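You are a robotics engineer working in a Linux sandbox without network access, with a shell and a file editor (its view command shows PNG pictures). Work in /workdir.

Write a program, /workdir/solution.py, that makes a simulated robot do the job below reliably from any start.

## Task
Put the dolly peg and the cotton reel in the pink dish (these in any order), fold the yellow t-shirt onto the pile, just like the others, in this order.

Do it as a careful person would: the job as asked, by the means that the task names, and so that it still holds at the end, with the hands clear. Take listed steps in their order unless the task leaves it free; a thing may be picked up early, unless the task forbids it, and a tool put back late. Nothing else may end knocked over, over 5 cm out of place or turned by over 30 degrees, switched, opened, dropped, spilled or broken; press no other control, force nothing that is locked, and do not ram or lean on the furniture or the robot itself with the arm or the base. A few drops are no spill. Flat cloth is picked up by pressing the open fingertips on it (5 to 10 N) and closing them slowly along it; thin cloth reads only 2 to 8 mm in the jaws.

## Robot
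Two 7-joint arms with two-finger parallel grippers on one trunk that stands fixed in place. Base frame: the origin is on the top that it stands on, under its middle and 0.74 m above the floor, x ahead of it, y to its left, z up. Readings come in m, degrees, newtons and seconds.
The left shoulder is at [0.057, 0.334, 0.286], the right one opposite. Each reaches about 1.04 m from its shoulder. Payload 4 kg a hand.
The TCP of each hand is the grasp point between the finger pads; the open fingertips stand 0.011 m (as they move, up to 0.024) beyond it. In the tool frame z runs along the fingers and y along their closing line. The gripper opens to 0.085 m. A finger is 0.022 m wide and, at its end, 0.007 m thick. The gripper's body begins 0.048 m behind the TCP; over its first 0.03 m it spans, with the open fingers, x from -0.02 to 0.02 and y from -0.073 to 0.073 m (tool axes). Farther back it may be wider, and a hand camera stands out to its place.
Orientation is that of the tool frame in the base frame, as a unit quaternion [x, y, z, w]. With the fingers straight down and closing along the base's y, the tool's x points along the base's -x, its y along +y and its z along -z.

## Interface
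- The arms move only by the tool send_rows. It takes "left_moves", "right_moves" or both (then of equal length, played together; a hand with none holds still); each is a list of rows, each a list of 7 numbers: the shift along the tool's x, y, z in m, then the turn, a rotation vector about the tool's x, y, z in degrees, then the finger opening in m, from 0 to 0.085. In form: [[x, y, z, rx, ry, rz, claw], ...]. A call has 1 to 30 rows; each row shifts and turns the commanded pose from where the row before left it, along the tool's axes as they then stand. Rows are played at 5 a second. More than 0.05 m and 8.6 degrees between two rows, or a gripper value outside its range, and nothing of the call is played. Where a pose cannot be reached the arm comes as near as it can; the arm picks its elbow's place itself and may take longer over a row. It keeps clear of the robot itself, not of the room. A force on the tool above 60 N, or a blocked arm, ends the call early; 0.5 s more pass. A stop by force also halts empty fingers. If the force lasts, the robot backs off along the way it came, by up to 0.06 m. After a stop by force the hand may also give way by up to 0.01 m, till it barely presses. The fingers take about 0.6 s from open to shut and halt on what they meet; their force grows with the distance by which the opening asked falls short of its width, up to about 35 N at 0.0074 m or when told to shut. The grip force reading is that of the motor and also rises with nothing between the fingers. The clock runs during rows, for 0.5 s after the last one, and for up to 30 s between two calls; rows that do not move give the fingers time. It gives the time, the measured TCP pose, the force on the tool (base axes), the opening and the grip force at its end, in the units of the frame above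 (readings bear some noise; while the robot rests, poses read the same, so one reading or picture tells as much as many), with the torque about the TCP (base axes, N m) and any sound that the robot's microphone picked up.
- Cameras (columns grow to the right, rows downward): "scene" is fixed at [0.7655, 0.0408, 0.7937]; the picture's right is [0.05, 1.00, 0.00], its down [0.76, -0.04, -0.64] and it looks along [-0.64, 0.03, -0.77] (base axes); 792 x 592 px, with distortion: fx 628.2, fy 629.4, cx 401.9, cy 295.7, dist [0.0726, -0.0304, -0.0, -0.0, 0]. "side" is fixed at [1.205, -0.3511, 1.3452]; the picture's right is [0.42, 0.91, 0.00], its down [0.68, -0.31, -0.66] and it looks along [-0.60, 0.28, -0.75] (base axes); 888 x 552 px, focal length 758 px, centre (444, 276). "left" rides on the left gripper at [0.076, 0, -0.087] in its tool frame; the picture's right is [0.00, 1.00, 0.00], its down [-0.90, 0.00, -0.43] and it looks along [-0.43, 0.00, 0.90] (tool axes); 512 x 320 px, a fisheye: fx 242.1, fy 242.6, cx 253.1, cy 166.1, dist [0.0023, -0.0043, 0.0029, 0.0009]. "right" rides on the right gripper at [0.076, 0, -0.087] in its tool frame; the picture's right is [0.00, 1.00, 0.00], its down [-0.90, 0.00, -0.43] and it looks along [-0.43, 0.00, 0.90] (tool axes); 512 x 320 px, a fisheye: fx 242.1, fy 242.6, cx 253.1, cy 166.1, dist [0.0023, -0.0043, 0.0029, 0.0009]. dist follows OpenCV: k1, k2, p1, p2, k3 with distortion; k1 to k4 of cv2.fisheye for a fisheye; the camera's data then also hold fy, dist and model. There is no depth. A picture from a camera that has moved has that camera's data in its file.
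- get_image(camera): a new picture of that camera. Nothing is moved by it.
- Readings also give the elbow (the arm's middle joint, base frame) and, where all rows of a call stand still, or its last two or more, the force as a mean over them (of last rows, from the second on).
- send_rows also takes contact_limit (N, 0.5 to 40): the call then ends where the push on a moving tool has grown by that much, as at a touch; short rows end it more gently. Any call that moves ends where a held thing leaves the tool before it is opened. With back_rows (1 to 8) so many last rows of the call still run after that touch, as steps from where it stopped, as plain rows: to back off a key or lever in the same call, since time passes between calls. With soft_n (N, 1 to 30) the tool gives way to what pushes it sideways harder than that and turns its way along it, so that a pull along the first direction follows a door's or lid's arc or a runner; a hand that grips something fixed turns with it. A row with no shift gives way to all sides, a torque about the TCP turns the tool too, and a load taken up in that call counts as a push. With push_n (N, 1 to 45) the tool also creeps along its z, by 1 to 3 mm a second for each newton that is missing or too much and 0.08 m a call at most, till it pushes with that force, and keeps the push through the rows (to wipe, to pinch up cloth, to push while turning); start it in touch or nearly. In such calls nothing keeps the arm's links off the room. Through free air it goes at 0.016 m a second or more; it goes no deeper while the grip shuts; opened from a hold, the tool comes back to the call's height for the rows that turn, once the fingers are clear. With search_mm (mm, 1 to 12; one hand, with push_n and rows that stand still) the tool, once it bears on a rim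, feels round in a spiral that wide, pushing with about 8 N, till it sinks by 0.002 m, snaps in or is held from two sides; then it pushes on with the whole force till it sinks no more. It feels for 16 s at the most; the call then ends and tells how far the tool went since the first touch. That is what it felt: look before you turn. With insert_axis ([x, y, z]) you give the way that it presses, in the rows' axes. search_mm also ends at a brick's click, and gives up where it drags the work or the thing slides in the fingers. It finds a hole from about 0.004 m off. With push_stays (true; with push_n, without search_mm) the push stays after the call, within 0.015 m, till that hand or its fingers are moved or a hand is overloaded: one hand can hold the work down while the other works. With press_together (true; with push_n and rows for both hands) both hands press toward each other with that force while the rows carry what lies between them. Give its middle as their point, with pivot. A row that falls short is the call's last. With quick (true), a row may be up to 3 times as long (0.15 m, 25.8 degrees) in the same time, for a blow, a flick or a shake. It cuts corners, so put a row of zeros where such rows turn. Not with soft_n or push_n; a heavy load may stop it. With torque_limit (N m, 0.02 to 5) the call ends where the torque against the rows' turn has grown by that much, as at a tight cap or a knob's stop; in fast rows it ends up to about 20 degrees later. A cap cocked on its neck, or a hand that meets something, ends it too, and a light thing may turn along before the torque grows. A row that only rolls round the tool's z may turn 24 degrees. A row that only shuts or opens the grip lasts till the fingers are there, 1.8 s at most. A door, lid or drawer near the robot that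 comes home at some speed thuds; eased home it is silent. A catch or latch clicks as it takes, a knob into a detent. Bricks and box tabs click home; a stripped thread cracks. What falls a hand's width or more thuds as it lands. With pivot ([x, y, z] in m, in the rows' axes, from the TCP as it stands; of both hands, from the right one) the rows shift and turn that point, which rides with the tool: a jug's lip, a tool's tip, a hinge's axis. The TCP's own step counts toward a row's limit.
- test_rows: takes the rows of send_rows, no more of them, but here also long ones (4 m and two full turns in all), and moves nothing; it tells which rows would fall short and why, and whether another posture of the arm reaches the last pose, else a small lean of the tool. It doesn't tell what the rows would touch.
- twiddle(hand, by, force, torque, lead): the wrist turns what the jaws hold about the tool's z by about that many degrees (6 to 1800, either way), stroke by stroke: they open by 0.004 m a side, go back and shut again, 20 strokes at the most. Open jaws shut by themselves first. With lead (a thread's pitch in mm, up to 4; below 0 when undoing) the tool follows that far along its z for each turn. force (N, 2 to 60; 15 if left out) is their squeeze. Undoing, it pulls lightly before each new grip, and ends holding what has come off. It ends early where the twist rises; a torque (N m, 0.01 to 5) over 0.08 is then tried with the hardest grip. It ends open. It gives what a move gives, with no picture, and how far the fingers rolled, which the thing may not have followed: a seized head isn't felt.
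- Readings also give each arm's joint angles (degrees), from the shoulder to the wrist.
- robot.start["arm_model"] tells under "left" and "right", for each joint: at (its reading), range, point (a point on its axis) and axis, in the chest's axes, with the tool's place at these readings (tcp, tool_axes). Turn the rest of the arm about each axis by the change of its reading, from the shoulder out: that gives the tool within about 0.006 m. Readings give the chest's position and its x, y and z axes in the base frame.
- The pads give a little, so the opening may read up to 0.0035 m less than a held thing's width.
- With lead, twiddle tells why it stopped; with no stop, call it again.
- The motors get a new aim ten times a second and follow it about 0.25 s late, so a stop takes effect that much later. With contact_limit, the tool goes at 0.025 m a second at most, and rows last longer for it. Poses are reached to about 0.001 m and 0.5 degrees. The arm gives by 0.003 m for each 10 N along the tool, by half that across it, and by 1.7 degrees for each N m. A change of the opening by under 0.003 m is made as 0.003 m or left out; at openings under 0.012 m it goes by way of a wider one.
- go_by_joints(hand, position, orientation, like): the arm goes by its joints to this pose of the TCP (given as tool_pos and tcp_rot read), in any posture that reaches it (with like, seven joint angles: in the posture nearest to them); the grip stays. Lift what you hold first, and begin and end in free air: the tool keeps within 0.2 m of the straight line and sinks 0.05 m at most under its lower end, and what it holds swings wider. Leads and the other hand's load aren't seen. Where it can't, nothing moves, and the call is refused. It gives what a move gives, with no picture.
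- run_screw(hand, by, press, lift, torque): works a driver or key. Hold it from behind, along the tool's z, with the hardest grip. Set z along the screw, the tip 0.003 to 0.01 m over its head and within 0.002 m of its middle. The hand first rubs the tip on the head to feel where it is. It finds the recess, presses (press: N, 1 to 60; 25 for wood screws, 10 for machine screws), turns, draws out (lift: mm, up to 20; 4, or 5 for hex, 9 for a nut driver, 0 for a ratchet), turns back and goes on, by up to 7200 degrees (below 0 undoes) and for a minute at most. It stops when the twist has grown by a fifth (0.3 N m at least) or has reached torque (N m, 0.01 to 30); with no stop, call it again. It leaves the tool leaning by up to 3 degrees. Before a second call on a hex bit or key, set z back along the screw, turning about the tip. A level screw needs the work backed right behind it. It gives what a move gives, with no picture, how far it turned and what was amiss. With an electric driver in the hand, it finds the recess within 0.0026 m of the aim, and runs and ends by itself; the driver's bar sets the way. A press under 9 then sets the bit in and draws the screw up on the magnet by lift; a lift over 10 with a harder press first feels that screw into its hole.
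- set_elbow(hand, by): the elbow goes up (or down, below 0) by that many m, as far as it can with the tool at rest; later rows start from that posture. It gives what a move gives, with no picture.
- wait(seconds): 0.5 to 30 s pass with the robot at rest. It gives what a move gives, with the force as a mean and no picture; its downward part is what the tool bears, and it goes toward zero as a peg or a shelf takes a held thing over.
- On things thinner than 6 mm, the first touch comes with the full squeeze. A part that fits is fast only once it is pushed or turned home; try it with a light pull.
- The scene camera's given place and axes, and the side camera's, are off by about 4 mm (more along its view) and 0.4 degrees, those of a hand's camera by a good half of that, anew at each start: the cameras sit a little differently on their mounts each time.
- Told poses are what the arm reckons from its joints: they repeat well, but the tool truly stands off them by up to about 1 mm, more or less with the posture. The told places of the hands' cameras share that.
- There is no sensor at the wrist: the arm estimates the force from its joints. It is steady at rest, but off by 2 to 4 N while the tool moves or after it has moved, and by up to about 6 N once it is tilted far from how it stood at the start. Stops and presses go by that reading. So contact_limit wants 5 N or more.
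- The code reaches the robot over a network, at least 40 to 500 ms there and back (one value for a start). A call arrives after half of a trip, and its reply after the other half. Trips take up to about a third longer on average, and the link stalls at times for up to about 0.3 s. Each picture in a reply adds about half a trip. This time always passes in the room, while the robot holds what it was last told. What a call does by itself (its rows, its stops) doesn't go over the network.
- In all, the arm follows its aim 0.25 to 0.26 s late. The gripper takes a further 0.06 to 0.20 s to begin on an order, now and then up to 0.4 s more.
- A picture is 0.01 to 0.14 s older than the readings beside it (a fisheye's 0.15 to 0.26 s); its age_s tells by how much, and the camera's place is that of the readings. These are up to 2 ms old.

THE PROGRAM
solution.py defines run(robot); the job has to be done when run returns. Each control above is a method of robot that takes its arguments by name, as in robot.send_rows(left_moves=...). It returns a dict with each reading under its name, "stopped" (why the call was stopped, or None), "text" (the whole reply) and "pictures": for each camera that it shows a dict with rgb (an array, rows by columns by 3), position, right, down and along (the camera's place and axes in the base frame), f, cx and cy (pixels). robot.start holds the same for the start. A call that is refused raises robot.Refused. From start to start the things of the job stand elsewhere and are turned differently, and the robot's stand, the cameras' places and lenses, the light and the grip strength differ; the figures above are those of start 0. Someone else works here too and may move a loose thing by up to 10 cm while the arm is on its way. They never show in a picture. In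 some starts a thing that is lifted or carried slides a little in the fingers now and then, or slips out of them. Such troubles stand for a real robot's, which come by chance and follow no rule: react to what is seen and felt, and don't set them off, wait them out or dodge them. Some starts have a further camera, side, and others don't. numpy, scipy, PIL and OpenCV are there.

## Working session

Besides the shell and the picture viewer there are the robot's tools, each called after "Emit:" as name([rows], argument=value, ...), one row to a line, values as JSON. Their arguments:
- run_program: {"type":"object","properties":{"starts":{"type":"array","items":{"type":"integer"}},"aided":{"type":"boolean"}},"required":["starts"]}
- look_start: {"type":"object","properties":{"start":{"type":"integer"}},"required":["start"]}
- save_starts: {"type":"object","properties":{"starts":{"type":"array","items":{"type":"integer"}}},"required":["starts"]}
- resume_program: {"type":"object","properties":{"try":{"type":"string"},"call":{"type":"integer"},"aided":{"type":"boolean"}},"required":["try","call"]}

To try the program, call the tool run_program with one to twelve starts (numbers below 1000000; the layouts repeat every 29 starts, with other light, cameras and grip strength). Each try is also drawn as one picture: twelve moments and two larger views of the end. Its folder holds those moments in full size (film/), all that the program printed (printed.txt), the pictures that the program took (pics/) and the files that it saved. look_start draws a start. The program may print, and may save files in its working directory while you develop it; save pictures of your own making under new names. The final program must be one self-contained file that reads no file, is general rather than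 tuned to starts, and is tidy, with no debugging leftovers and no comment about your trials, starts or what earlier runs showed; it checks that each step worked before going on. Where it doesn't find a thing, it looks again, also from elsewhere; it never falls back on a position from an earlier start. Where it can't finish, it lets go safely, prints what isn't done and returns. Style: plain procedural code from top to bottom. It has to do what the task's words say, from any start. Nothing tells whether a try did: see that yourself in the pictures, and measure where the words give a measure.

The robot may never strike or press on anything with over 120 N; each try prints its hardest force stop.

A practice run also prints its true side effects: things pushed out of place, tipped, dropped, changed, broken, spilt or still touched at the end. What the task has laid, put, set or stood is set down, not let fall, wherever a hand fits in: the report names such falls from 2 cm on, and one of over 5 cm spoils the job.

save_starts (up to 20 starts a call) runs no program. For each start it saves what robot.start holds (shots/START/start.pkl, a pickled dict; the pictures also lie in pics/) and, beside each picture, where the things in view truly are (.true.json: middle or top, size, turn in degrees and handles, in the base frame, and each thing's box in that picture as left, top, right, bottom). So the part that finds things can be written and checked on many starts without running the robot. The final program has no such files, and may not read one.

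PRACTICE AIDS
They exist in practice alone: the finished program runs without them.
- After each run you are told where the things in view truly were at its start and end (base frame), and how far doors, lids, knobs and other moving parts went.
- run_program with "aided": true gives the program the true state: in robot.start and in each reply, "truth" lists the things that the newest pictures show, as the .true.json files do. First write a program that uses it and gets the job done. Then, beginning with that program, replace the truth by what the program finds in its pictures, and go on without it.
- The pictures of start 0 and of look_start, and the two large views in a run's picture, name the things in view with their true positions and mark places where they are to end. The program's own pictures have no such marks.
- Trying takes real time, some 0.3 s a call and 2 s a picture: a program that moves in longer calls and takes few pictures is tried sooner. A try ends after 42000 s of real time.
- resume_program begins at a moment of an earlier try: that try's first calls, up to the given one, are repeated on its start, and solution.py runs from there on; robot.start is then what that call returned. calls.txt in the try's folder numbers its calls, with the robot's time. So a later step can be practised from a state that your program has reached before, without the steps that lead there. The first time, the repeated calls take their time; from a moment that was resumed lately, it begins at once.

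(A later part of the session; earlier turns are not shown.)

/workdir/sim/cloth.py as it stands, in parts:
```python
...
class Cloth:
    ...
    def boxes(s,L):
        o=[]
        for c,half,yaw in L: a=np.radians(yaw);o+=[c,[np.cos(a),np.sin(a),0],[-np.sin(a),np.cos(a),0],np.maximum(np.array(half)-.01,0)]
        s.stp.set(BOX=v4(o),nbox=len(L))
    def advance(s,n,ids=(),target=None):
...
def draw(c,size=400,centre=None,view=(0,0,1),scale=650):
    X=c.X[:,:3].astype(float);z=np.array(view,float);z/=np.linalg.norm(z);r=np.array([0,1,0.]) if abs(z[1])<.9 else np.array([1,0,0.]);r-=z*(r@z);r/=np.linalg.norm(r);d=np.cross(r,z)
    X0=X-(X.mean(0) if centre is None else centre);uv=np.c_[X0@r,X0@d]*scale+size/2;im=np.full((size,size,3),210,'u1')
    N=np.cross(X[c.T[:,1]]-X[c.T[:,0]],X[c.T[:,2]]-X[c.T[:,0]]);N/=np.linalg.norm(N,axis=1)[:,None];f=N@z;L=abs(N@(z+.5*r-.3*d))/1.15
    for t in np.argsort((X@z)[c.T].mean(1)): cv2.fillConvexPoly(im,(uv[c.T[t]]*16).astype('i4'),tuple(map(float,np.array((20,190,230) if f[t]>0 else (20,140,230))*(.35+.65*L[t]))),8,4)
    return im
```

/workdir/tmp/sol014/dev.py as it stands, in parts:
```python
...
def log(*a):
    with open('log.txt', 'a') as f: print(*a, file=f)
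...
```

View /workdir/tmp/o.png

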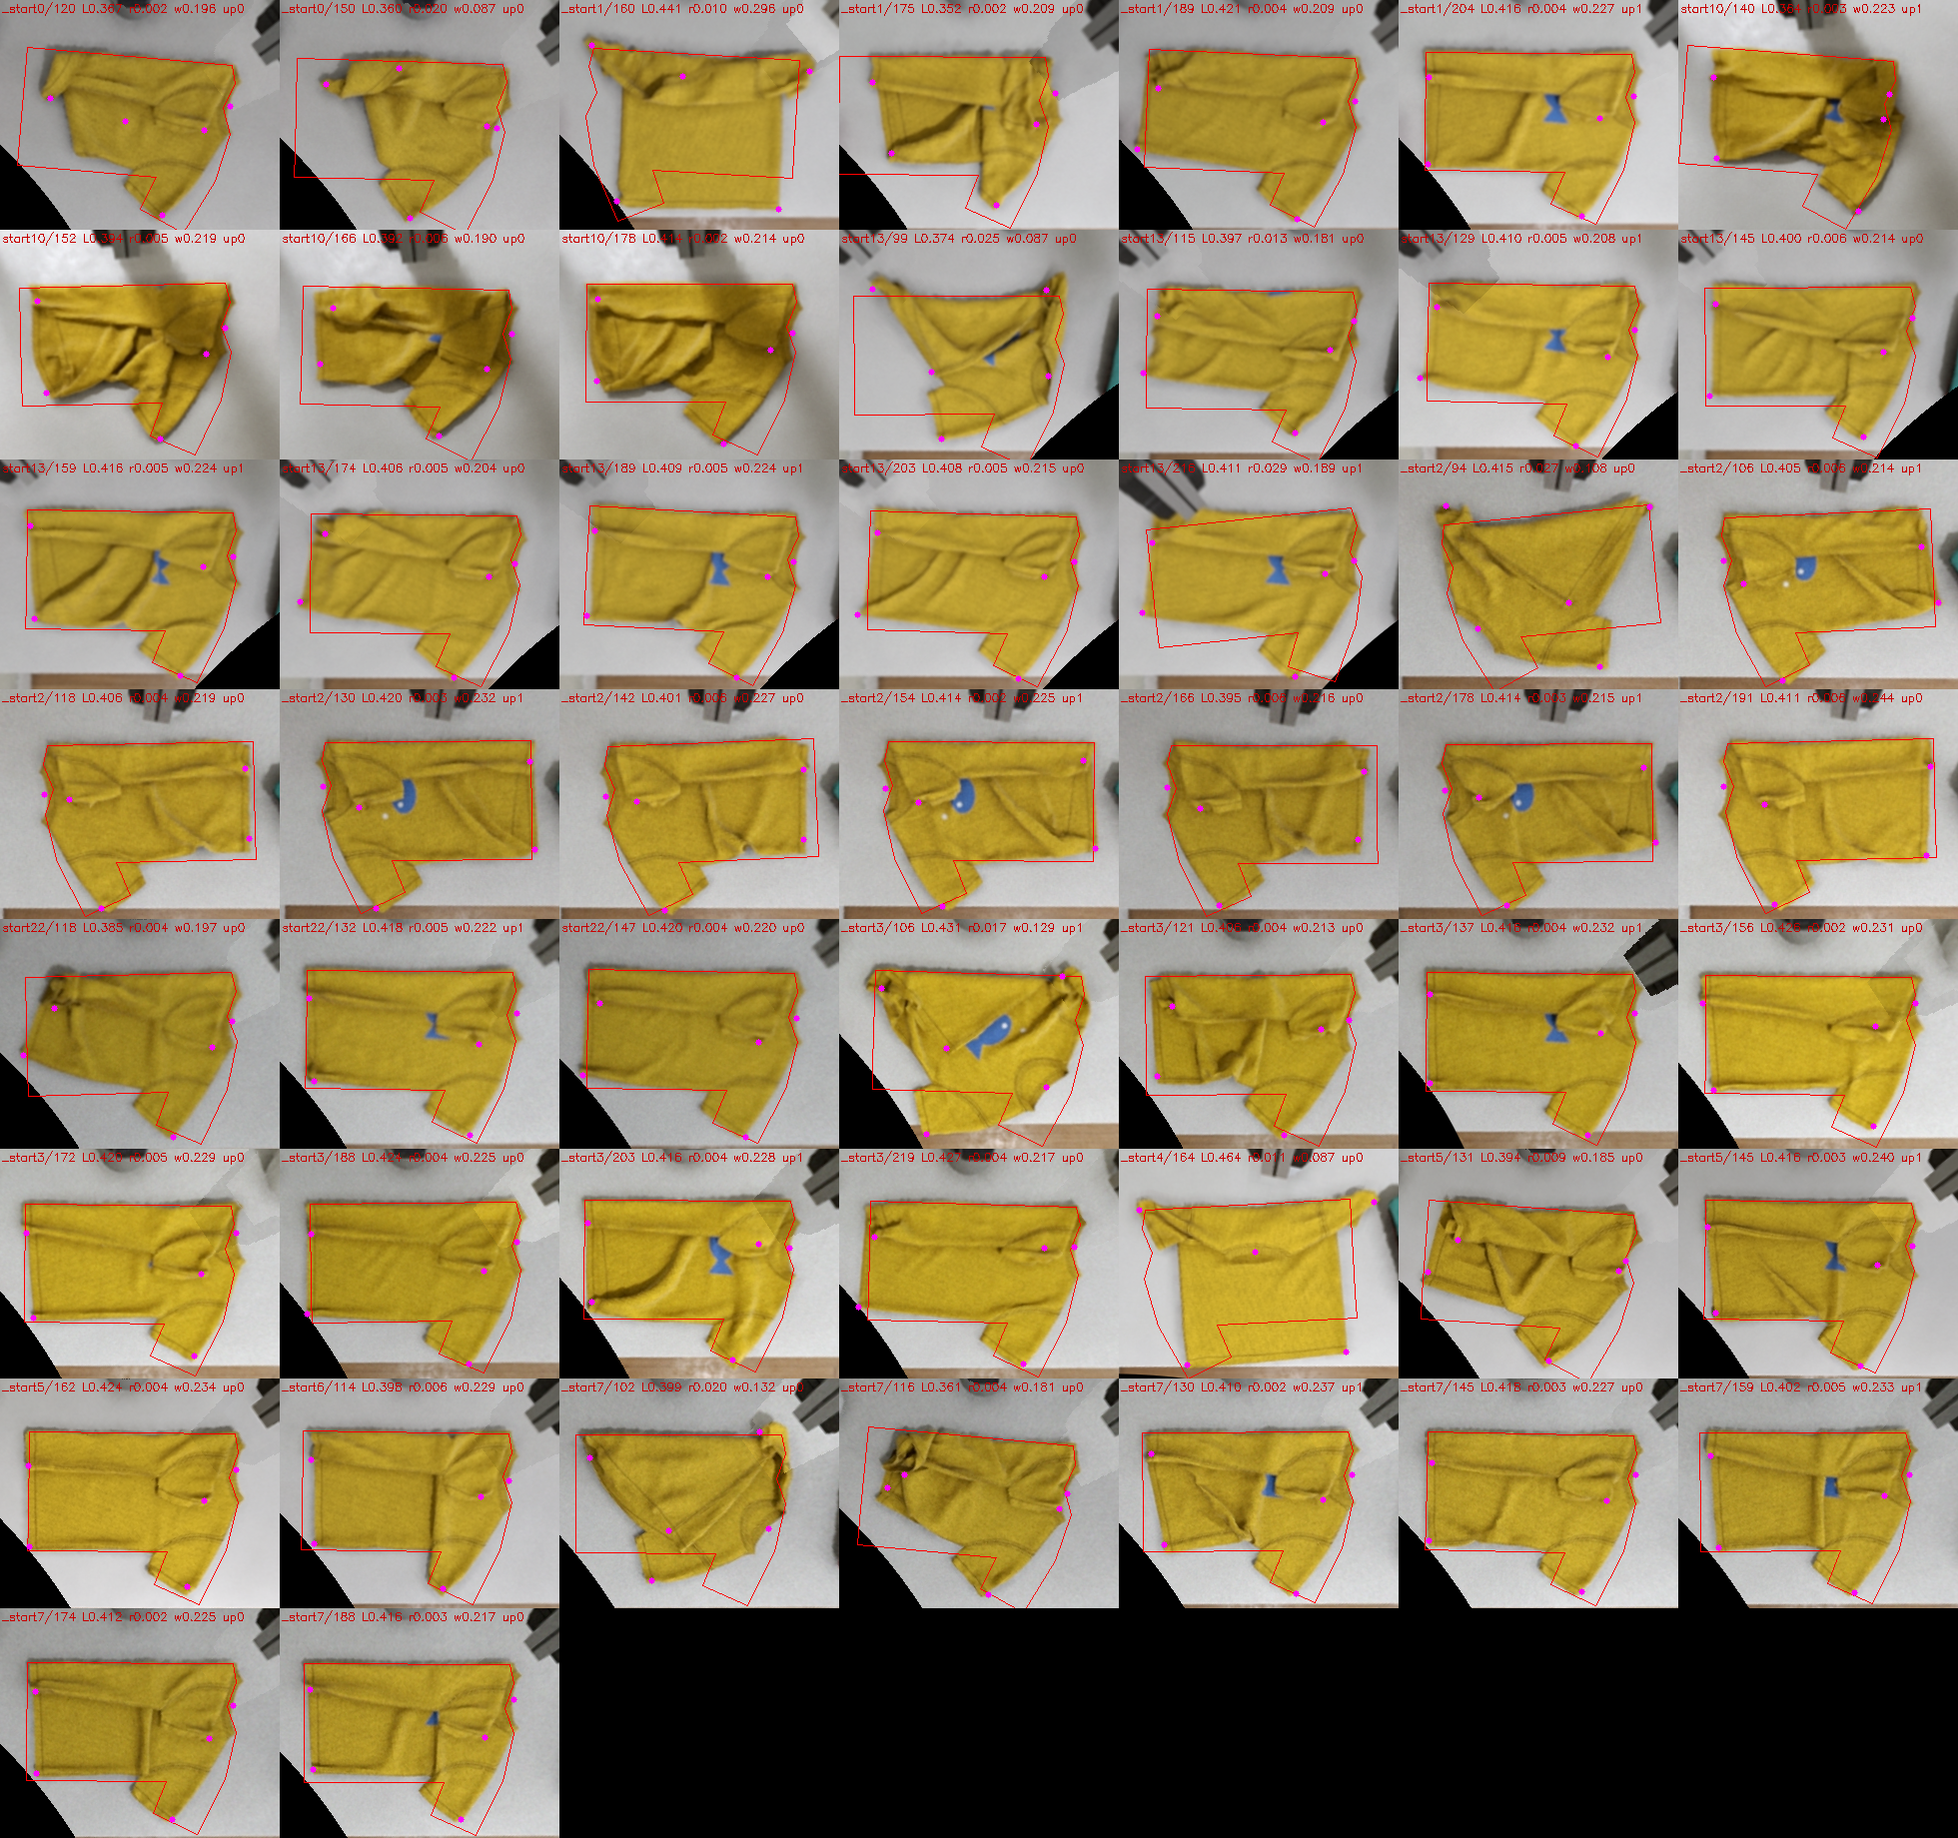

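```bash
cd /workdir/tmp; python3 - <<'E'
import cv2,glob,numpy as np
rows=[]
for n in (22,5):
    L=[l for l in open(f'/workdir/runs/014_start{n}/log.txt') if l.startswith('SHOW')]
    k=[i for i,l in enumerate(L) if l.startswith('SHOW end')][0]
    print(*[l for l in L[k-4:k+1]],sep='')
    ims=[]
    for i in range(k-4,k+1):
        t=L[i].split()[1]
        im=cv2.imread(f'/workdir/runs/014_start{n}/v{i+1:02d}_{t}_cam.png')
        m=cv2.inRange(cv2.cvtColor(im,cv2.COLOR_BGR2HSV),(19,140,60),(34,255,255));ys,xs=np.nonzero(m);cx,cy=int(np.median(xs)),int(np.median(ys))
        p=cv2.copyMakeBorder(im,150,150,150,150,0)[cy+30:cy+270,cx+30:cx+270];ims.append(cv2.resize(p,(400,400),interpolation=cv2.INTER_CUBIC))
    ims.append(cv2.resize(cv2.imread(f'/workdir/runs/014_start{n}/v{k+1:02d}_end_top.png')[130:310,130:310],(400,400)))
    rows.append(np.hstack(ims))
cv2.imwrite('o.png',np.vstack(rows))
E
grep -A40 "^spots" ../runs/014_start22/log.txt | cut -c1-210 | head -60
```

```text
SHOW folded 0.183 0.201 0.97 {'centre': [0.31, 0.034, 0.013], 'own_corners': [[0.367, 0.131, 0.014], [0.298, 0.118, 0.011], [0.347, 0.067, 0.014], [0.313, 0.061, 0.027]], 'neck': [0.309, 0.138, 0.002], 'lies_open': 0.26, 'top_z': 0.04}
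SHOW lifted 0 1824 {'centre': [0.314, -0.003, 0.034], 'own_corners': [[0.365, 0.042, 0.088], [0.295, 0.052, 0.088], [0.355, 0.016, 0.041], [0.318, 0.017, 0.051]], 'neck': [0.307, 0.054, 0.088], 'lies_open': 0.18, 'top_z': 0.113}
SHOW over {'centre': [0.457, 0.584, 0.175], 'own_corners': [[0.459, 0.533, 0.271], [0.481, 0.599, 0.255], [0.457, 0.544, 0.195], [0.44, 0.594, 0.191]], 'neck': [0.485, 0.591, 0.257], 'lies_open': 0.09, 'top_z': 0.285}
SHOW down {'centre': [0.345, 0.594, 0.059], 'own_corners': [[0.282, 0.558, 0.08], [0.296, 0.624, 0.068], [0.319, 0.553, 0.056], [0.335, 0.606, 0.046]], 'neck': [0.293, 0.618, 0.078], 'lies_open': 0.2, 'top_z': 0.092}
SHOW end 0.183 0.195 0.84 {'centre': [0.345, 0.593, 0.058], 'own_corners': [[0.24, 0.574, 0.069], [0.277, 0.623, 0.063], [0.322, 0.553, 0.056], [0.336, 0.606, 0.046]], 'neck': [0.268, 0.617, 0.065], 'lies_open': 0.25, 'top_z': 0.087}

SHOW folded 0.191 0.201 0.96 {'centre': [0.323, 0.066, 0.012], 'own_corners': [[0.336, 0.159, 0.007], [0.274, 0.173, 0.001], [0.363, 0.109, 0.005], [0.318, 0.077, 0.014]], 'neck': [0.291, 0.157, 0.002], 'lies_open': 0.26, 'top_z': 0.039}
SHOW lifted 0 1902 {'centre': [0.336, 0.039, 0.036], 'own_corners': [[0.345, 0.094, 0.07], [0.264, 0.094, 0.098], [0.382, 0.081, 0.047], [0.334, 0.061, 0.028]], 'neck': [0.308, 0.102, 0.082], 'lies_open': 0.19, 'top_z': 0.117}
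SHOW over {'centre': [0.431, 0.468, 0.179], 'own_corners': [[0.444, 0.459, 0.251], [0.477, 0.514, 0.249], [0.436, 0.419, 0.204], [0.441, 0.469, 0.175]], 'neck': [0.482, 0.479, 0.226], 'lies_open': 0.11, 'top_z': 0.285}
SHOW down {'centre': [0.32, 0.494, 0.058], 'own_corners': [[0.272, 0.505, 0.063], [0.297, 0.562, 0.075], [0.279, 0.459, 0.054], [0.321, 0.499, 0.054]], 'neck': [0.299, 0.526, 0.073], 'lies_open': 0.2, 'top_z': 0.096}
SHOW end 0.194 0.209 0.87 {'centre': [0.314, 0.495, 0.055], 'own_corners': [[0.232, 0.52, 0.063], [0.25, 0.567, 0.069], [0.278, 0.458, 0.056], [0.321, 0.498, 0.054]], 'neck': [0.255, 0.544, 0.054], 'lies_open': 0.28, 'top_z': 0.079}

spots [-0.071 -0.071  0.072 -0.076] 0.18254086013685916 0.20130074063736594
pair 0.45 right [ 0.382  0.103  0.012 -0.524 -0.453  0.054] -> [ 0.271  0.542  0.062 -1.702] left [ 0.239  0.115  0.012  0.244 -0.227 -0.242] -> [ 0.29   0.684  0.062 -1.702]
175 t=384.7 real=6956 pinch/put_on_pile/fold_shirt {'right_moves': 12, 'left_moves': 12}
      l [0.243, 0.121, 0.038] F[-0.4, 0.3, 1.7] o0.062 g0.0 q[29, 33, 2, 136, -51, 25, 8]
      r [0.3917, 0.1034, 0.0408] F[1.1, -1.0, -0.8] o0.062 g0.0 q[40, 60, -3, 64, -17, 74, -64]
176 t=393.5 real=7390 pinch/put_on_pile/fold_shirt {'right_moves': 4, 'left_moves': 4, 'push_n': 8}
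      l [0.242, 0.1184, 0.0315] F[2.3, 1.2, 7.3] o0.0079 g8.6 q[28, 34, 0, 137, -53, 23, 10]
      r [0.3836, 0.1058, 0.0317] F[-0.3, -1.3, 8.9] o0.0079 g20.4 q[41, 61, -3, 65, -18, 73, -64]
177 t=395.1 real=7479 carry/put_on_pile/fold_shirt {'right_moves': 4, 'left_moves': 4}
      l [0.2337, 0.0419, 0.106] F[2.1, 0.4, -0.8] o0.0064 g5.1 q[69, 19, 19, 132, -29, 24, -32]
      r [0.3832, 0.0251, 0.1027] F[-1.5, 0.5, 1.6] o0.0068 g18.5 q[34, 39, -6, 94, -14, 52, -48]
178 t=0.0 real=7488 take_picture/put_on_pile/fold_shirt {'camera': 'left'}
179 t=0.0 real=7499 take_picture/put_on_pile/fold_shirt {'camera': 'right'}
180 t=0.0 real=7517 show/put_on_pile/fold_shirt {'camera': 'scene'}
SHOW lifted 0 1824 {'centre': [0.314, -0.003, 0.034], 'own_corners': [[0.365, 0.042, 0.088], [0.295, 0.052, 0.088], [0.355, 0.016, 0.041], [0.318, 0.017, 0.051]], 'neck': [0.307, 0.054, 0.088], 'lies_open': 0.1
181 t=402.7 real=7856 carry/put_on_pile/fold_shirt {'right_moves': 29, 'left_moves': 29}
      l [0.4711, 0.6606, 0.2788] F[0.8, -0.6, -0.5] o0.0059 g4.8 q[105, -60, 83, 71, 62, 104, 96]
      r [0.4478, 0.5001, 0.2673] F[-0.1, 1.7, 2.9] o0.0059 g16.3 q[63, 61, 14, 37, -46, 37, -134]
182 t=0.0 real=7863 show/put_on_pile/fold_shirt {'camera': 'side'}
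SHOW over {'centre': [0.457, 0.584, 0.175], 'own_corners': [[0.459, 0.533, 0.271], [0.481, 0.599, 0.255], [0.457, 0.544, 0.195], [0.44, 0.594, 0.191]], 'neck': [0.485, 0.591, 0.257], 'lies_open': 0.09, 'top_z':
183 t=406.0 real=8029 carry/lay_down/put_on_pile {'right_moves': 12, 'left_moves': 12}
      l [0.2917, 0.682, 0.0871] F[0.5, -0.3, 1.3] o0.0064 g5.5 q[81, -72, 90, 110, 74, 90, 87]
      r [0.2742, 0.5256, 0.082] F[1.7, 0.1, 4.1] o0.0059 g16.2 q[73, 70, 8, 45, -48, 31, -135]
184 t=0.0 real=8040 show/lay_down/put_on_pile/fold_shirt {'camera': 'side'}
SHOW down {'centre': [0.345, 0.594, 0.059], 'own_corners': [[0.282, 0.558, 0.08], [0.296, 0.624, 0.068], [0.319, 0.553, 0.056], [0.335, 0.606, 0.046]], 'neck': [0.293, 0.618, 0.078], 'lies_open': 0.2, 'top_z': 
185 t=407.4 real=8128 let_go/lay_down/put_on_pile {'left_moves': 1, 'right_moves': 1}
      l [0.2914, 0.6821, 0.087] F[-1.0, 0.6, 1.2] o0.0299 g0.1 q[81, -72, 90, 110, 74, 90, 87]
      r [0.2734, 0.525, 0.0797] F[0.4, 0.1, 4.4] o0.0299 g0.1 q[73, 70, 8, 45, -48, 31, -135]
186 t=409.4 real=8205 let_go/lay_down/put_on_pile {'left_moves': 3, 'right_moves': 3}
      l [0.2949, 0.6809, 0.1968] F[1.2, 1.1, 0.0] o0.0304 g0.1 q[81, -63, 81, 101, 63, 98, 93]
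      r [0.2768, 0.4868, 0.1896] F[1.4, 1.1, 2.2] o0.0299 g0.1 q[72, 56, 10, 54, -46, 36, -137]
187 t=413.9 real=8223 look_over/lies_neatly/fold_shirt {'left_moves': 19, 'right_moves': 19}
      l [0.3293, 0.6129, 0.3248] F[-0.1, 1.2, 1.3] o0.0 g15.7 q[78, -26, 101, 92, 26, 84, -25]
      r [0.4609, -0.2609, 0.3848] F[-1.2, 0.6, 1.4] o0.0 g16.1 q[21, 13, 15, 78, -3, 90, -6]
188 t=420.1 real=8247 stand_up/unwind/look_over/lies_neatly {'hand': 'left'}
      l [0.329, 0.6125, 0.3247] F[0.9, -1.1, 0.5] o0.0 g16.0 q[-42, 11, 6, 91, -1, 78, 1]
189 t=0.0 real=8250 take_picture/look_over/lies_neatly/fold_shirt {'camera': 'left'}
190 t=421.4 real=8255 look_over/lies_neatly/fold_shirt {'left_moves': 2, 'right_moves': 2}
      l [0.2889, 0.5711, 0.3248] F[0.2, 0.0, 0.1] o0.0 g15.4 q[-42, 4, 5, 100, -1, 77, 1]
      r [0.4599, -0.2604, 0.3839] F[-0.7, 0.6, 1.2] o0.0 g16.3 q[21, 12, 15, 78, -3, 89, -6]
191 t=0.0 real=8257 take_picture/look_over/lies_neatly/fold_shirt {'camera': 'left'}
```

View /workdir/tmp/o.png

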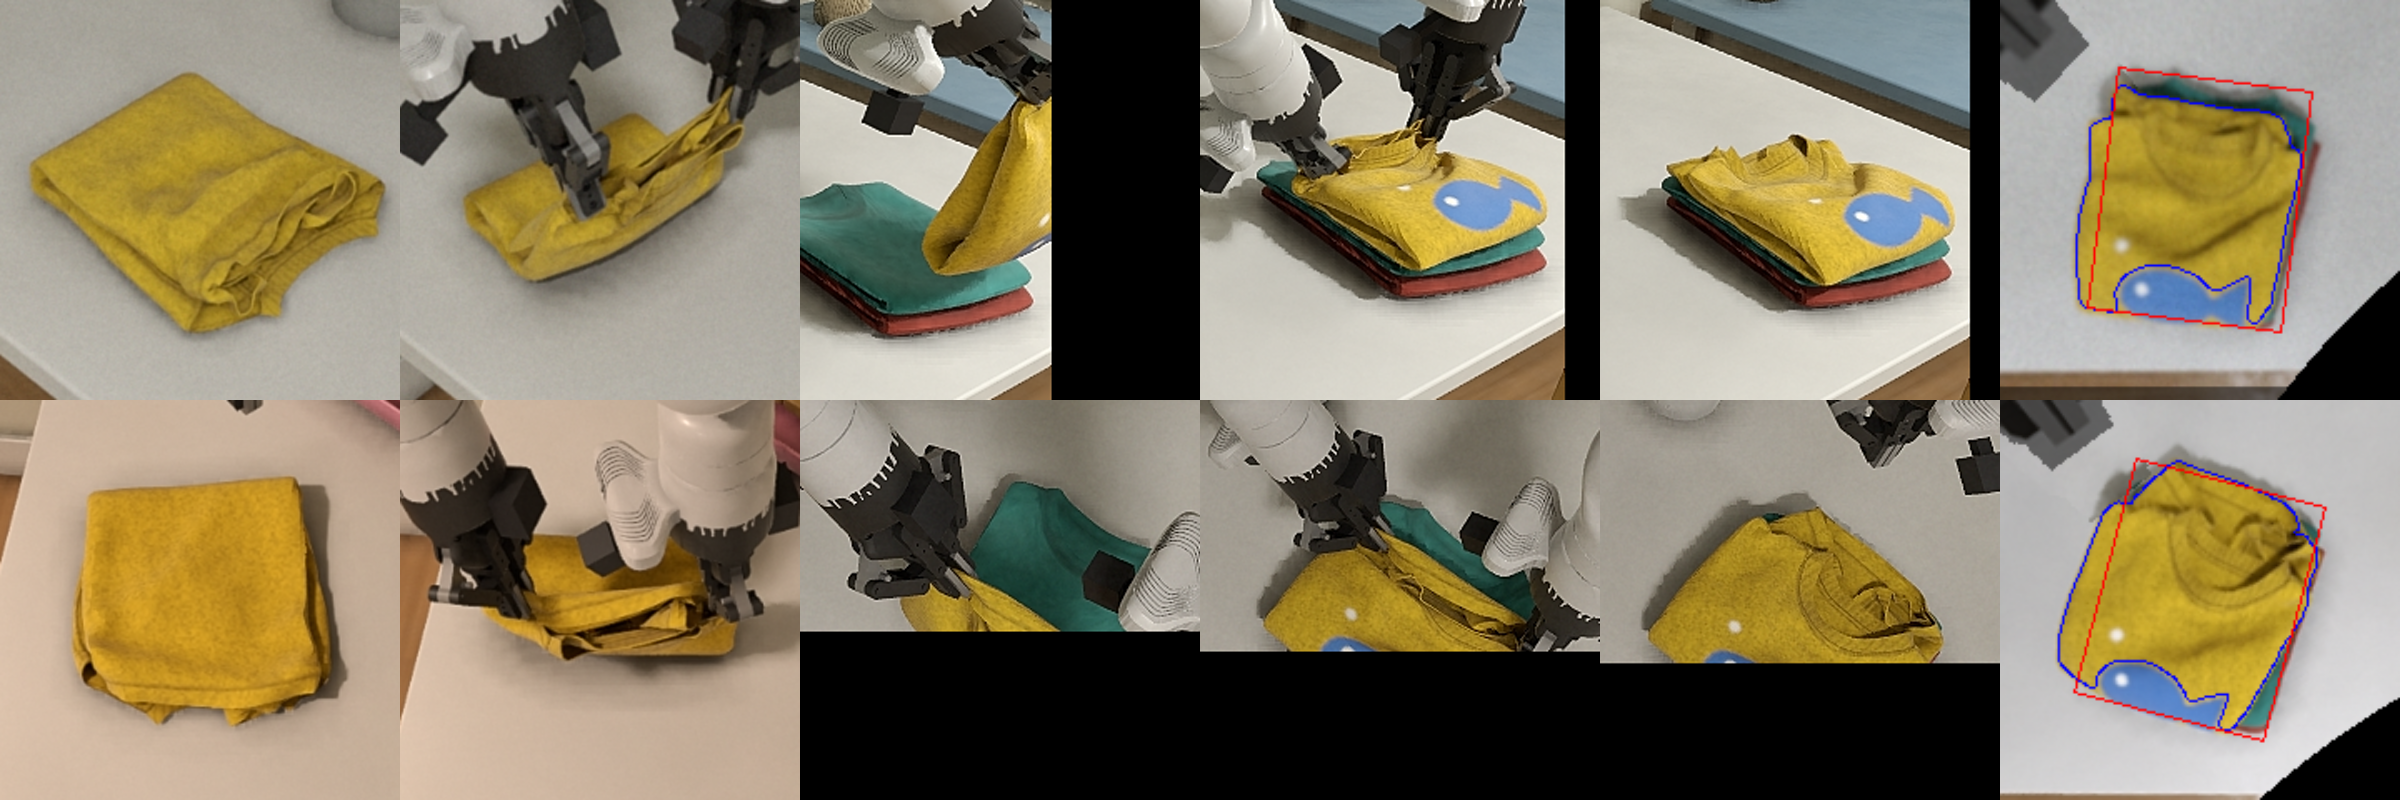

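```bash
cd /workdir; ls runs | sed 's/_start.*//' | uniq -c | tr '\n' ' '; echo; for b in 003 004 005 006 007 008 009 010 011 012 013; do echo "== $b: $(cat runs/${b}_start*/log.txt 2>/dev/null | grep -oE ' [a-z_]+(/[a-z_<>]+)* \{' | tr '/ ' '\n\n' | sort | uniq | grep -vE '^\{|^$' | tr '\n' ' ')"; done; ls tmp sim; ls *.md *.txt 2>/dev/null
```

```text
      1 003       1 004      12 005      10 006       1 007       1 008      12 009       9 010      12 011      12 012      12 013      12 014 
== 003: 
== 004: 
== 005: 
== 006: 
== 007: 
== 008: 
== 009: find find_dish find_pile look_at make_room put_in_dish rest set_in_dish slide_dish stand_up survey take_picture take_small 
== 010: <module> _run_code carry dry find find_pile fold_far_side fold_in_half fold_near_side lay_flat let_go look_at look_over pinch put_on_pile rest stand_up survey take_picture 
== 011: <module> carry diag draw_out end failed find find_dish find_pile find_sleeve fold_far_side fold_in_half fold_near_side hang laid lay_flat let_go look_at look_over make_room over peek pinch put_in_dish put_on_pile rest set_in_dish show slide_dish stand_up survey take_picture take_small trail 
== 012: carry draw_out failed find find_dish find_pile fold_far_side fold_in_half fold_sides hang laid lay_flat let_go look_at look_over make_room pinch put_down put_in_dish put_on_pile rest set_in_dish shirt show slide_dish stand_up survey take_picture take_small trail 
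== 013: <genexpr> bring_dish_back carry down draw_out find find_dish find_pile find_shirt find_side fold_far_side fold_in_half fold_shirt fold_sides laid lay_down lay_flat let_go lies_neatly look_at look_at_folded look_over make_room over pinch put_down put_in_dish put_on_pile rest set_in_dish show slide_dish stand_up survey take_picture take_small trail unwind 
sim:
cloth.py
go.py
go2.py
go3.py
go4.py
heap0.npy
jit.py
many.sh
mock.py
t1.py
t2.py
t3.py
t4.py
two.sh

tmp:
a.png
b.png
cal.py
cam.py
cl.py
cl2.py
clean.py
crop.py
d.py
data011.pkl
data012.pkl
data013.pkl
data014.pkl
ed.py
ev.py
feas.py
feas2.py
fl.png
fl.py
fs.py
fs2.py
g.png
g1.png
g2.png
grid.py
k0.txt
k1.txt
kin.py
late.py
lay.py
layouts.py
ld.py
lib0.py
m.png
m0.txt
m10.txt
m13.txt
m2.txt
m7.txt
mkdata.py
mock
mont.py
mv.py
ne.py
o.png
o2.png
piles.py
pin.py
put.txt
seq.py
sol012
sol013
sol014
sol_011
states.py
t.py
t3_all_0.024.png
t3_flap_0.024.png
t3_sling_0.017.png
t3_sling_0.024.png
t4_0_0.png
t4_45_45.png
t4_90_0.png
t4_90_180.png
t4_90_90.png
tr.py
```

```bash
cd /workdir; cat sim/t4.py; sed -n 1,60p sim/t3.py; grep -n -A42 "^def put_on_pile" tmp/sol_011* -r | cut -d- -f3- | cut -c1-170 | head -70; nproc; sed -n 1,200p sim/cloth.py
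```

```text
import sys,time,numpy as np,cv2
sys.path[:0]=['/workdir/sim','/workdir/tmp']
from cloth import *
gam,yaw,ia,il=[float(a) for a in sys.argv[1:5]];C=.013
def roll(s,z,at,r):
    a=np.clip((s-at)/r,0,np.pi);rest=np.maximum(s-at-np.pi*r,0);R=r-z
    return np.where(s>at,at+R*np.sin(a)-rest,s),np.where(s>at,r-R*np.cos(a),z)
c=Cloth(C,.6,.6,.014);U=c.U
c.boxes([([0,0,-.02],[2,2,.02],0),([.5,0,.021],[.1085,.088,.021],0)])
u,v=U[:,0].copy(),U[:,1].copy();z=0*u
u,z=roll(u,z,.083,.004);u,z=roll(-u,z,.08,.0075)
v,z=roll(v,z,.19,.019)
c.X[:,0]=v;c.X[:,1]=u;c.X[:,2]=z+.002;c.advance(400)
F=[]
def snap():
    m=c.X[:,:3].mean(0);F.append(np.vstack([draw(c,210,m,(0.001,-1,.1),700),draw(c,210,m,(.8,-.3,.7),700),draw(c,210,m,(0.01,0,1),700)]))
snap();X=c.X[:,:3].astype(float);ids=[];loc=[];sg=[]
for s in (1,-1):
    p=np.array([il,s*(.088-ia)]);g=np.radians(gam);o=np.array([-np.cos(g),s*np.sin(g)]);t=np.array([-o[1],o[0]])
    b=(X[:,:2]-p)@o;a=(X[:,:2]-p)@t;w=np.where((abs(a)<.012)&(b>.002)&(b<.028))[0]
    ids+=list(w);sg+=[s]*len(w);loc+=list(np.c_[a[w,None]*t+(.004-np.minimum(X[w,2],.025)*.4)[:,None]*o,b[w]])
loc=np.array(loc);sg=np.array(sg)
def tgt(x,z,y):
    a=np.radians(y)*sg;return np.c_[x+loc[:,0]*np.cos(a)-loc[:,1]*np.sin(a),sg*(.088-ia)+loc[:,0]*np.sin(a)+loc[:,1]*np.cos(a),z+loc[:,2]]
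c.advance(200,ids,tgt(il,.008,0));snap();p=np.array([il,.008,0])
path=[(.06,.08,.1),(.12,.18,.4),(.17,.28,.7),(.3,.28,1),(.5-.1085-.02,.28,1),(.5-.1085-.02,.2,1),(.43,.175,1),(.49,.135,1),(.54,.085,1),(.5+.1085-il-.008,.064,1)]
for k,q in enumerate(path):
    q=np.array(q);n=int(max(np.linalg.norm((q-p)[:2])/.15,.3)/.004/5)
    for j in range(1,6): r=p+(q-p)*j/5;c.advance(n,ids,tgt(r[0],r[1],r[2]*yaw))
    p=q
    if k in(1,3,7,9): snap()
c.advance(400);snap();print(sys.argv[1:],c.X[:,:3].min(0),c.X[:,:3].max(0))
cv2.imwrite(f'../tmp/t4_{gam:.0f}_{yaw:.0f}.png',np.hstack(F))
import sys,time,numpy as np,cv2
sys.path[:0]=['/workdir/sim','/workdir/tmp']
from cloth import *
mode=sys.argv[1];C=float(sys.argv[2])
def roll(s,z,at,r):
    a=np.clip((s-at)/r,0,np.pi);rest=np.maximum(s-at-np.pi*r,0);R=r-z
    return np.where(s>at,at+R*np.sin(a)-rest,s),np.where(s>at,r-R*np.cos(a),z)
c=Cloth(C,.6,.6);U=c.U
c.boxes([([0,0,-.02],[2,2,.02],0),([.5,0,.021],[.1085,.088,.021],0)])
u,v=U[:,0].copy(),U[:,1].copy();z=0*u
u,z=roll(u,z,.083,.004);u,z=roll(-u,z,.08,.0075)
v,z=roll(v,z,.17 if mode=='sling' else .198,.019)
c.X[:,0]=v;c.X[:,1]=u;c.X[:,2]=z+.002;c.advance(400)
F=[]
def snap():
    m=c.X[:,:3].mean(0);F.append(np.vstack([draw(c,230,m,(0,-1,.1),650),draw(c,230,m,(1,0,.1),650),draw(c,230,m,(-1,0,.1),650),draw(c,230,m,(0.01,0,1),650)]))
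snap();X=c.X[:,:3].astype(float)
if mode=='sling':
    at=.235;ids=np.where((abs(abs(U[:,0])-.06)<.013)&(abs(U[:,1]-at)<.011))[0];d=at+.0
    b=U[ids,1]-at
    loc=np.c_[b*.3*-1,X[ids,1],.011-abs(b)];p=np.array([X[ids,0].mean(),0,.012])
    L=.225
    path=[(p[0]-.03,.08),(p[0]-.1,.2),(p[0]-.15,.32),(.3,.32),(.5+.1085+.02,.32),(.5+.1085+.02,.255),(.55,.24),(.48,.19),(.43,.125),(.5-.1085+.01,.062)]
    path=[(p[0]-.03,.08),(p[0]-.1,.2),(p[0]-.15,.32),(.2,.32),(.5-.1085-.02,.32),(.5-.1085-.02,.255),(.45,.24),(.52,.19),(.57,.125),(.5+.1085-.01,.062)]
    # flip: collar half must end on top -> lay towards -x
    path=[(p[0]-.03,.08),(p[0]-.1,.2),(p[0]-.15,.32),(.3,.32),(.5+.1085+.02,.32),(.5+.1085+.02,.255),(.55,.24),(.48,.19),(.43,.125),(.5-.1085+.01,.062)]
else:
    win=(abs(abs(X[:,1])-.06)<.013)&(X[:,0]<.056)
    if mode=='flap': win&=~((abs(U[:,0])<.083)&(U[:,1]<.2))
    ids=np.where(win)[0];b=X[ids,0]-.028
    lay=np.minimum(X[ids,2],.02)
    loc=np.c_[b*.15+np.sign(b)*lay*.25,X[ids,1],.028-abs(b)+lay*.3];p=np.array([.028,0,.004])
    path=[(.05,.08),(.12,.18),(.17,.27),(.3,.27),(.5-.1085-.03,.27),(.5-.1085-.03,.185),(.43,.165),(.49,.127),(.53,.082),(.5+.1085-.056,.062)]
c.advance(200,ids,p+loc);snap()
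for k,(x,z) in enumerate(path):
    q=np.array([x,0,z]);n=int(max(np.linalg.norm(q-p)/.15,.3)/.004);c.advance(n,ids,q+loc);p=q
    if k in(1,2,4,6,8,9): snap()
c.advance(400);snap();print(mode,C,c.X[:,:3].min(0),c.X[:,:3].max(0))
cv2.imwrite(f'../tmp/t3_{mode}_{C}.png',np.hstack(F))
tmp/sol_011/4_cloth.py:279:def put_on_pile(robot):
    """Hang the folded shirt from one end and lay it on the pile with its collar on top."""
    view, mask = look_over(robot, place(now["shirt"], [0, 0.1]), 0.42)
    if not mask.any():
        return False
    box, fit = fit_outline(view, mask, rectangle((0.175, 0.215)), now["shirt"][1])
    pile = now["pile"]
    box, pile = (box[0], box[1] + np.pi * V["byfold"]), (pile[0], pile[1] + np.pi * V["byfold"])
    low, high = np.percentile(local(box, view["xy"][mask]), [1, 99], axis=0)
    show(robot, 'packet %.3f %.3f' % tuple(high - low), view, mask, place(box, rectangle((0.175, 0.215))))
    spots = end_spots(box, view["xy"][mask], min(high[0] - low[0], 0.19), V["endin"], V["enddeep"])
    middle = np.array([spots[:, 0].mean(), (low[1] + high[1]) / 2])
    turn = wrap(pile[1] + np.pi * V["hemover"] - box[1])
    length = high[1] - spots[:, 1].mean()
    top = PILE_TOP + length + 0.05
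    begin, finish = place(box, spots.mean(axis=0) + [0, 0.08]), place(pile, [0, high[1] - middle[1] - 0.01])
    routes = []
    for spot in spots:
        route = [[*place(box, spot), 0.04, 0]]
        for share in (0, 0.25, 0.5, 0.75, 1):
            frame = (begin + share * (finish - begin), box[1] + share * turn)
            route.append([*place(frame, spot - spots.mean(axis=0)), top, share * turn])
        end = (spot - middle) * [1 - 2 * V["hemover"], 1]
        routes.append(route + [[*route[-1][:2], top - 0.04, turn], [*place(pile, end), PILE_TOP + 0.02, turn]])
    takes, ways = plan_pair([np.r_[place(box, spot), 0.02] for spot in spots], box[1] + V["turnp"] + np.array([0, np.pi / 2]), routes)
    if not pinch(robot, takes):
        return False
    if not carry(robot, {hand: way[:-2] for hand, way in ways.items()}, 0.04):
        return False
    show(robot, 'over')
    done = carry(robot, {hand: way[-2:] for hand, way in ways.items()}, 0.025)
    let_go(robot, HANDS)
    return done
2
import numpy as np,cv2
from scipy.spatial import Delaunay,cKDTree
from jit import Jit
HALF=np.array([(0,.018),(.03,.013),(.05,0),(.146,.022),(.255,.076),(.215,.166),(.15,.14),(.15,.42)])
def _narrow():
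    nc=0
    for k in range(nvt):
        i0=IVT[2*k];j=3*IVT[2*k+1];i1=IT[j];i2=IT[j+1];i3=IT[j+2]
        a=X[i1];e=X[i2]-a;f=X[i3]-a;p=X[i0]-a
        ee=dot(e,e);ef=dot(e,f);ff=dot(f,f);pe=dot(p,e);pf=dot(p,f);d=1./(ee*ff-ef*ef+1e-14)
        s=(ff*pe-ef*pf)*d;t=(ee*pf-ef*pe)*d
        if s<-.05 or t<-.05 or s+t>1.05: continue
        r=p-e*s-f*t;l=sqrt(dot(r,r)+1e-14)
        if l<reach and nc<nmax:
            j=4*nc;IC[j]=i0;IC[j+1]=i1;IC[j+2]=i2;IC[j+3]=i3;CW[nc]=ex+ey*(s+t-1.)-ez*s-ew*t;CN[nc]=r/l;nc+=1
    for k in range(nee):
        j=2*IEE[2*k];i0=IE[j];i1=IE[j+1];j=2*IEE[2*k+1];i2=IE[j];i3=IE[j+1]
        e=X[i1]-X[i0];f=X[i3]-X[i2];p=X[i0]-X[i2]
        ee=dot(e,e);ef=dot(e,f);ff=dot(f,f);pe=dot(p,e);pf=dot(p,f)
        s=min(max((ef*pf-pe*ff)/(ee*ff-ef*ef+1e-13),0.),1.);t=(ef*s+pf)/ff
        if t<0. or t>1. or s<.001 or s>.999: continue
        r=p+e*s-f*t;l=sqrt(dot(r,r)+1e-14)
        if l<reach and nc<nmax:
            j=4*nc;IC[j]=i0;IC[j+1]=i1;IC[j+2]=i2;IC[j+3]=i3;CW[nc]=ex*(1.-s)+ey*s-ez*(1.-t)-ew*t;CN[nc]=r/l;nc+=1
def _step():
    for ks in range(nsub):
        for i in range(nv):
            P[i]=X[i];X[i]+=(V[i]*damp+g*W[i])*dt
        for k in range(ng):
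            i=IG[k];X[i]=P[i]+GD[k]
        for k in range(nb):
            j=4*k;i0=IB[j];i1=IB[j+1];i2=IB[j+2];i3=IB[j+3];w=BK[k];a=lane(w,0);b=lane(w,1);c=lane(w,2);d=lane(w,3)
            r=X[i0]*a+X[i1]*b+X[i2]*c+X[i3]*d
            r=(r+(r-P[i0]*a-P[i1]*b-P[i2]*c-P[i3]*d)*bdamp)*BS[k]
            X[i0]-=r*a*W[i0];X[i1]-=r*b*W[i1];X[i2]-=r*c*W[i2];X[i3]-=r*d*W[i3]
        for k in range(ne):
            i0=IE[2*k];i1=IE[2*k+1];r=X[i1]-X[i0];l=sqrt(dot(r,r)+1e-14);a=W[i0];b=W[i1]
            r=r*((l-EL[k])/(l*(a+b+soft)));X[i0]+=r*a;X[i1]-=r*b
        for k in range(nc):
            j=4*k;i0=IC[j];i1=IC[j+1];i2=IC[j+2];i3=IC[j+3];w=CW[k];a=lane(w,0);b=lane(w,1);c=lane(w,2);d=lane(w,3);m=CN[k]
            r=X[i0]*a+X[i1]*b+X[i2]*c+X[i3]*d;e=thick-dot(r,m)
            if e>0.:
                e=min(e,.0004);r=r-P[i0]*a-P[i1]*b-P[i2]*c-P[i3]*d;r=r-m*dot(r,m)
                r=(m*e-r*min(1.,muc*min(e,.00005)/sqrt(dot(r,r)+1e-16)))/(a*a*W[i0]+b*b*W[i1]+c*c*W[i2]+d*d*W[i3]+.05)
                X[i0]+=r*a*W[i0];X[i1]+=r*b*W[i1];X[i2]+=r*c*W[i2];X[i3]+=r*d*W[i3]
        for i in range(nv):
            x=X[i]
            if lane(x,2)<.06 and W[i]>0.:
                for k in range(nbox):
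                    j=4*k;u=BOX[j+1];v=BOX[j+2];r=x-BOX[j];r=ex*dot(r,u)+ey*dot(r,v)+ez*dot(r,ez);h=BOX[j+3]
                    r=r-min(max(r,-h),h);l=sqrt(dot(r,r)+1e-16);e=.012-l
                    if e>0.:
                        m=(u*lane(r,0)+v*lane(r,1)+ez*lane(r,2))/l;r=x-P[i];r=r-m*dot(r,m)
                        x=x+m*e-r*min(1.,mut*e/sqrt(dot(r,r)+1e-16))
                X[i]=x
            V[i]=(x-P[i])/dt
def v4(a): a=np.asarray(a,'f4');o=np.zeros((len(a),4),'f4');o[:,:a.shape[1]]=a;return o
def b4(a): return np.repeat(np.asarray(a,'f4')[:,None],4,1)
class Cloth:
    def __init__(s,c=.017,mut=.5,muc=.6,h=.015):
        poly=np.r_[HALF,HALF[:0:-1]*[-1,1]];B=[]
        for a,b in zip(poly,np.roll(poly,-1,0)):
            n=max(1,round(np.linalg.norm(b-a)/h));B+=[a+(b-a)*k/n for k in range(n)]
        pf=poly.astype('f4');ins=lambda p:cv2.pointPolygonTest(pf*1000,(float(p[0]*1000),float(p[1]*1000)),True)/1000
        G=[(x+h/2*(j%2),y) for j,y in enumerate(np.arange(.42,0,-h*.866)) for x in np.arange(-.3,.3,h)]
        U=np.array(B+[p for p in G if ins(p)>.55*h]);T=Delaunay(U).simplices
        ar=lambda T:((U[T[:,1]]-U[T[:,0]])[:,0]*(U[T[:,2]]-U[T[:,0]])[:,1]-(U[T[:,1]]-U[T[:,0]])[:,1]*(U[T[:,2]]-U[T[:,0]])[:,0])/2
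        T=T[np.array([ins(U[t].mean(0))>1e-3 for t in T])&(abs(ar(T))>1e-6)];T=np.where((ar(T)<0)[:,None],T[:,::-1],T)
        D={}
        for t in T:
            for k in range(3): D.setdefault(tuple(sorted((t[k],t[(k+1)%3]))),[]).append(t[(k+2)%3])
        keys=list(D);np.random.RandomState(0).shuffle(keys)
        E=np.array(keys,'i8');IB=np.array([[*e,*D[e]] for e in keys if len(D[e])==2],'i8');K=[];Sg=[];s.dt=dt=.001
        cot=lambda a,b:a@b/abs(a[0]*b[1]-a[1]*b[0]);A0=abs(ar(T)).sum()/len(U)
        for q in IB:
            x=U[q];e0,e1,e2,e3,e4=x[1]-x[0],x[2]-x[0],x[3]-x[0],x[2]-x[1],x[3]-x[1]
            c1,c2,c3,c4=cot(e0,e1),cot(e0,e2),cot(-e0,e3),cot(-e0,e4);k=np.array([c3+c4,c1+c2,-c1-c3,-c2-c4])
            A=(abs(e0[0]*e1[1]-e0[1]*e1[0])+abs(e0[0]*e2[1]-e0[1]*e2[0]))/2;st=c**3*9.81/A/A0*dt*dt
            K.append(k);Sg.append(st/(1+st*k@k*9))
        s.U,s.T,s.E=U,np.ascontiguousarray(T,'i8'),E;n=len(U)
        s.X=v4(np.c_[U,np.full(n,.002)]);s.V=s.X*0;s.W=b4(np.ones(n));s.n=n
        far=lambda A,B:np.linalg.norm(A[:,None]-B[None],axis=2)
        s.okvt=far(U,U[T].mean(1))>.024;M=U[E].mean(1);s.okee=far(M,M)>.025
        nm=40000;com=dict(X=s.X,V=s.V,W=s.W,P=s.X*0,IT=s.T,IE=E,IC=np.zeros(4*nm,'i8'),CW=np.zeros((nm,4),'f4'),CN=np.zeros((nm,4),'f4'),nmax=nm,ex=[1,0,0,0],ey=[0,1,0,0],ez=[0,0,1,0],ew=[0,0,0,1],
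          nv=n,ne=len(E),nb=len(IB),IB=IB,BK=v4(K),BS=b4(Sg),EL=b4(np.linalg.norm(U[E[:,0]]-U[E[:,1]],axis=1)),dt=dt,g=[0,0,-9.81*dt,0],damp=.996,bdamp=8.,soft=.1,thick=.0036,reach=.0065,mut=mut,muc=muc,nsub=4,ng=0)
        s.nar,s.stp=Jit(_narrow),Jit(_step);s.nar.set(**com);s.stp.set(**com);s.ref=None
    def boxes(s,L):
        o=[]
        for c,half,yaw in L: a=np.radians(yaw);o+=[c,[np.cos(a),np.sin(a),0],[-np.sin(a),np.cos(a),0],np.maximum(np.array(half)-.01,0)]
        s.stp.set(BOX=v4(o),nbox=len(L))
    def advance(s,n,ids=(),target=None):
        ids=np.array(ids,'i8');s.W[:]=1;s.W[ids]=0
        s.stp.set(ng=len(ids),IG=ids,GD=v4((target-s.X[ids,:3])/(4*n)) if len(ids) else v4(np.zeros((1,3))))
        for k in range(n):
            X=s.X[:,:3]
            d=None if s.ref is None else X-s.ref
            if d is None or abs(d-(d.max(0)+d.min(0))/2).max()>.003:
                s.ref=X.copy();m=cKDTree(X).sparse_distance_matrix(cKDTree(X[s.T].mean(1)),.0155,output_type='ndarray')
                vt=np.c_[m['i'],m['j']];vt=np.ascontiguousarray(vt[s.okvt[vt[:,0],vt[:,1]]],'i8')
                ee=cKDTree(X[s.E].mean(1)).query_pairs(.015,output_type='ndarray');ee=np.ascontiguousarray(ee[s.okee[ee[:,0],ee[:,1]]],'i8')
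                s.nar.set(IVT=vt,nvt=len(vt),IEE=ee,nee=len(ee))
            s.nar();s.stp(nc=s.nar.get('nc'))
    def at(s,u,v): return int(np.argmin(np.linalg.norm(s.U-[u,v],axis=1)))
def draw(c,size=400,centre=None,view=(0,0,1),scale=650):
    X=c.X[:,:3].astype(float);z=np.array(view,float);z/=np.linalg.norm(z);r=np.array([0,1,0.]) if abs(z[1])<.9 else np.array([1,0,0.]);r-=z*(r@z);r/=np.linalg.norm(r);d=np.cross(r,z)
    X0=X-(X.mean(0) if centre is None else centre);uv=np.c_[X0@r,X0@d]*scale+size/2;im=np.full((size,size,3),210,'u1')
    N=np.cross(X[c.T[:,1]]-X[c.T[:,0]],X[c.T[:,2]]-X[c.T[:,0]]);N/=np.linalg.norm(N,axis=1)[:,None];f=N@z;L=abs(N@(z+.5*r-.3*d))/1.15
    for t in np.argsort((X@z)[c.T].mean(1)): cv2.fillConvexPoly(im,(uv[c.T[t]]*16).astype('i4'),tuple(map(float,np.array((20,190,230) if f[t]>0 else (20,140,230))*(.35+.65*L[t]))),8,4)
    return im
```

```bash
cd /workdir/sim; cat > t5.py <<'E'
import sys,time,numpy as np,cv2
sys.path[:0]=['/workdir/sim','/workdir/tmp']
from cloth import *
C=float(sys.argv[1]);sp=float(sys.argv[2])
def roll(s,z,at,r):
    a=np.clip((s-at)/r,0,np.pi);rest=np.maximum(s-at-np.pi*r,0);R=r-z
    return np.where(s>at,at+R*np.sin(a)-rest,s),np.where(s>at,r-R*np.cos(a),z)
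c=Cloth(C,.6,.6,.015);U=c.U
c.boxes([([0,0,-.02],[2,2,.02],0),([-.3,0,.021],[.1085,.088,.021],0)])
u,v=U[:,0].copy(),U[:,1].copy();z=0*u
u,z=roll(u,z,.083,.004);u,z=roll(-u,z,.08,.0075)
c.X[:,0]=v;c.X[:,1]=u;c.X[:,2]=z+.002;c.advance(400)
F=[]
def snap():
    m=c.X[:,:3].mean(0);F.append(np.vstack([draw(c,240,m,(0.001,-1,.1),500),draw(c,240,m,(.8,-.3,.3),500),draw(c,240,m,(0.01,0,1),600)]))
snap();X=c.X[:,:3].astype(float)
ids=np.where((abs(abs(X[:,1])-.07)<.013)&(X[:,0]<.04))[0];b=X[ids,0]-.02;lay=np.minimum(X[ids,2],.02)
loc=np.c_[b*.15+np.sign(b)*lay*.25,X[ids,1],.02-abs(b)+lay*.3];p=np.array([.02,0,.004])
c.advance(200,ids,p+loc)
a=-.3+.1085;f=-.3-.1085;H=.044
path=[(.03,.08),(.12,.25),(.3,.47),(a-.015,.49),(a-.015,H+.40),(a-.1,H+.32),(f-.01,H+.20),(f+.06,H+.18),(f+.13,H+.13),(f+.18,H+.07),(a-.025,H+.02)]
for k,(x,z) in enumerate(path):
    q=np.array([x,0,z]);n=int(max(np.linalg.norm(q-p)/sp,.3)/.004);c.advance(n,ids,q+loc);p=q
    if k==3: c.advance(200,ids,q+loc)
    if k in(1,2,3,5,6,8,10): snap()
c.advance(400);snap();print(C,c.X[:,:3].min(0),c.X[:,:3].max(0))
cv2.imwrite(f'../tmp/t5_{C}.png',np.hstack(F))
E
time (python3 t5.py 0.013 .18 & python3 t5.py 0.018 .18; wait); cd ../tmp; python3 -c "
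import cv2,numpy as np
cv2.imwrite('o.png',np.vstack([cv2.imread(f't5_{c}.png') for c in (0.013,0.018)]))"
```

```text
0.018 [-0.36614192 -0.07951366  0.002     ] [-0.16452858  0.13969646  0.09586871]
0.013 [-0.38318014 -0.09039177  0.002     ] [-0.18316507  0.13117553  0.10782208]
real	0m7.343s
user	0m13.394s
sys	0m0.335s
```

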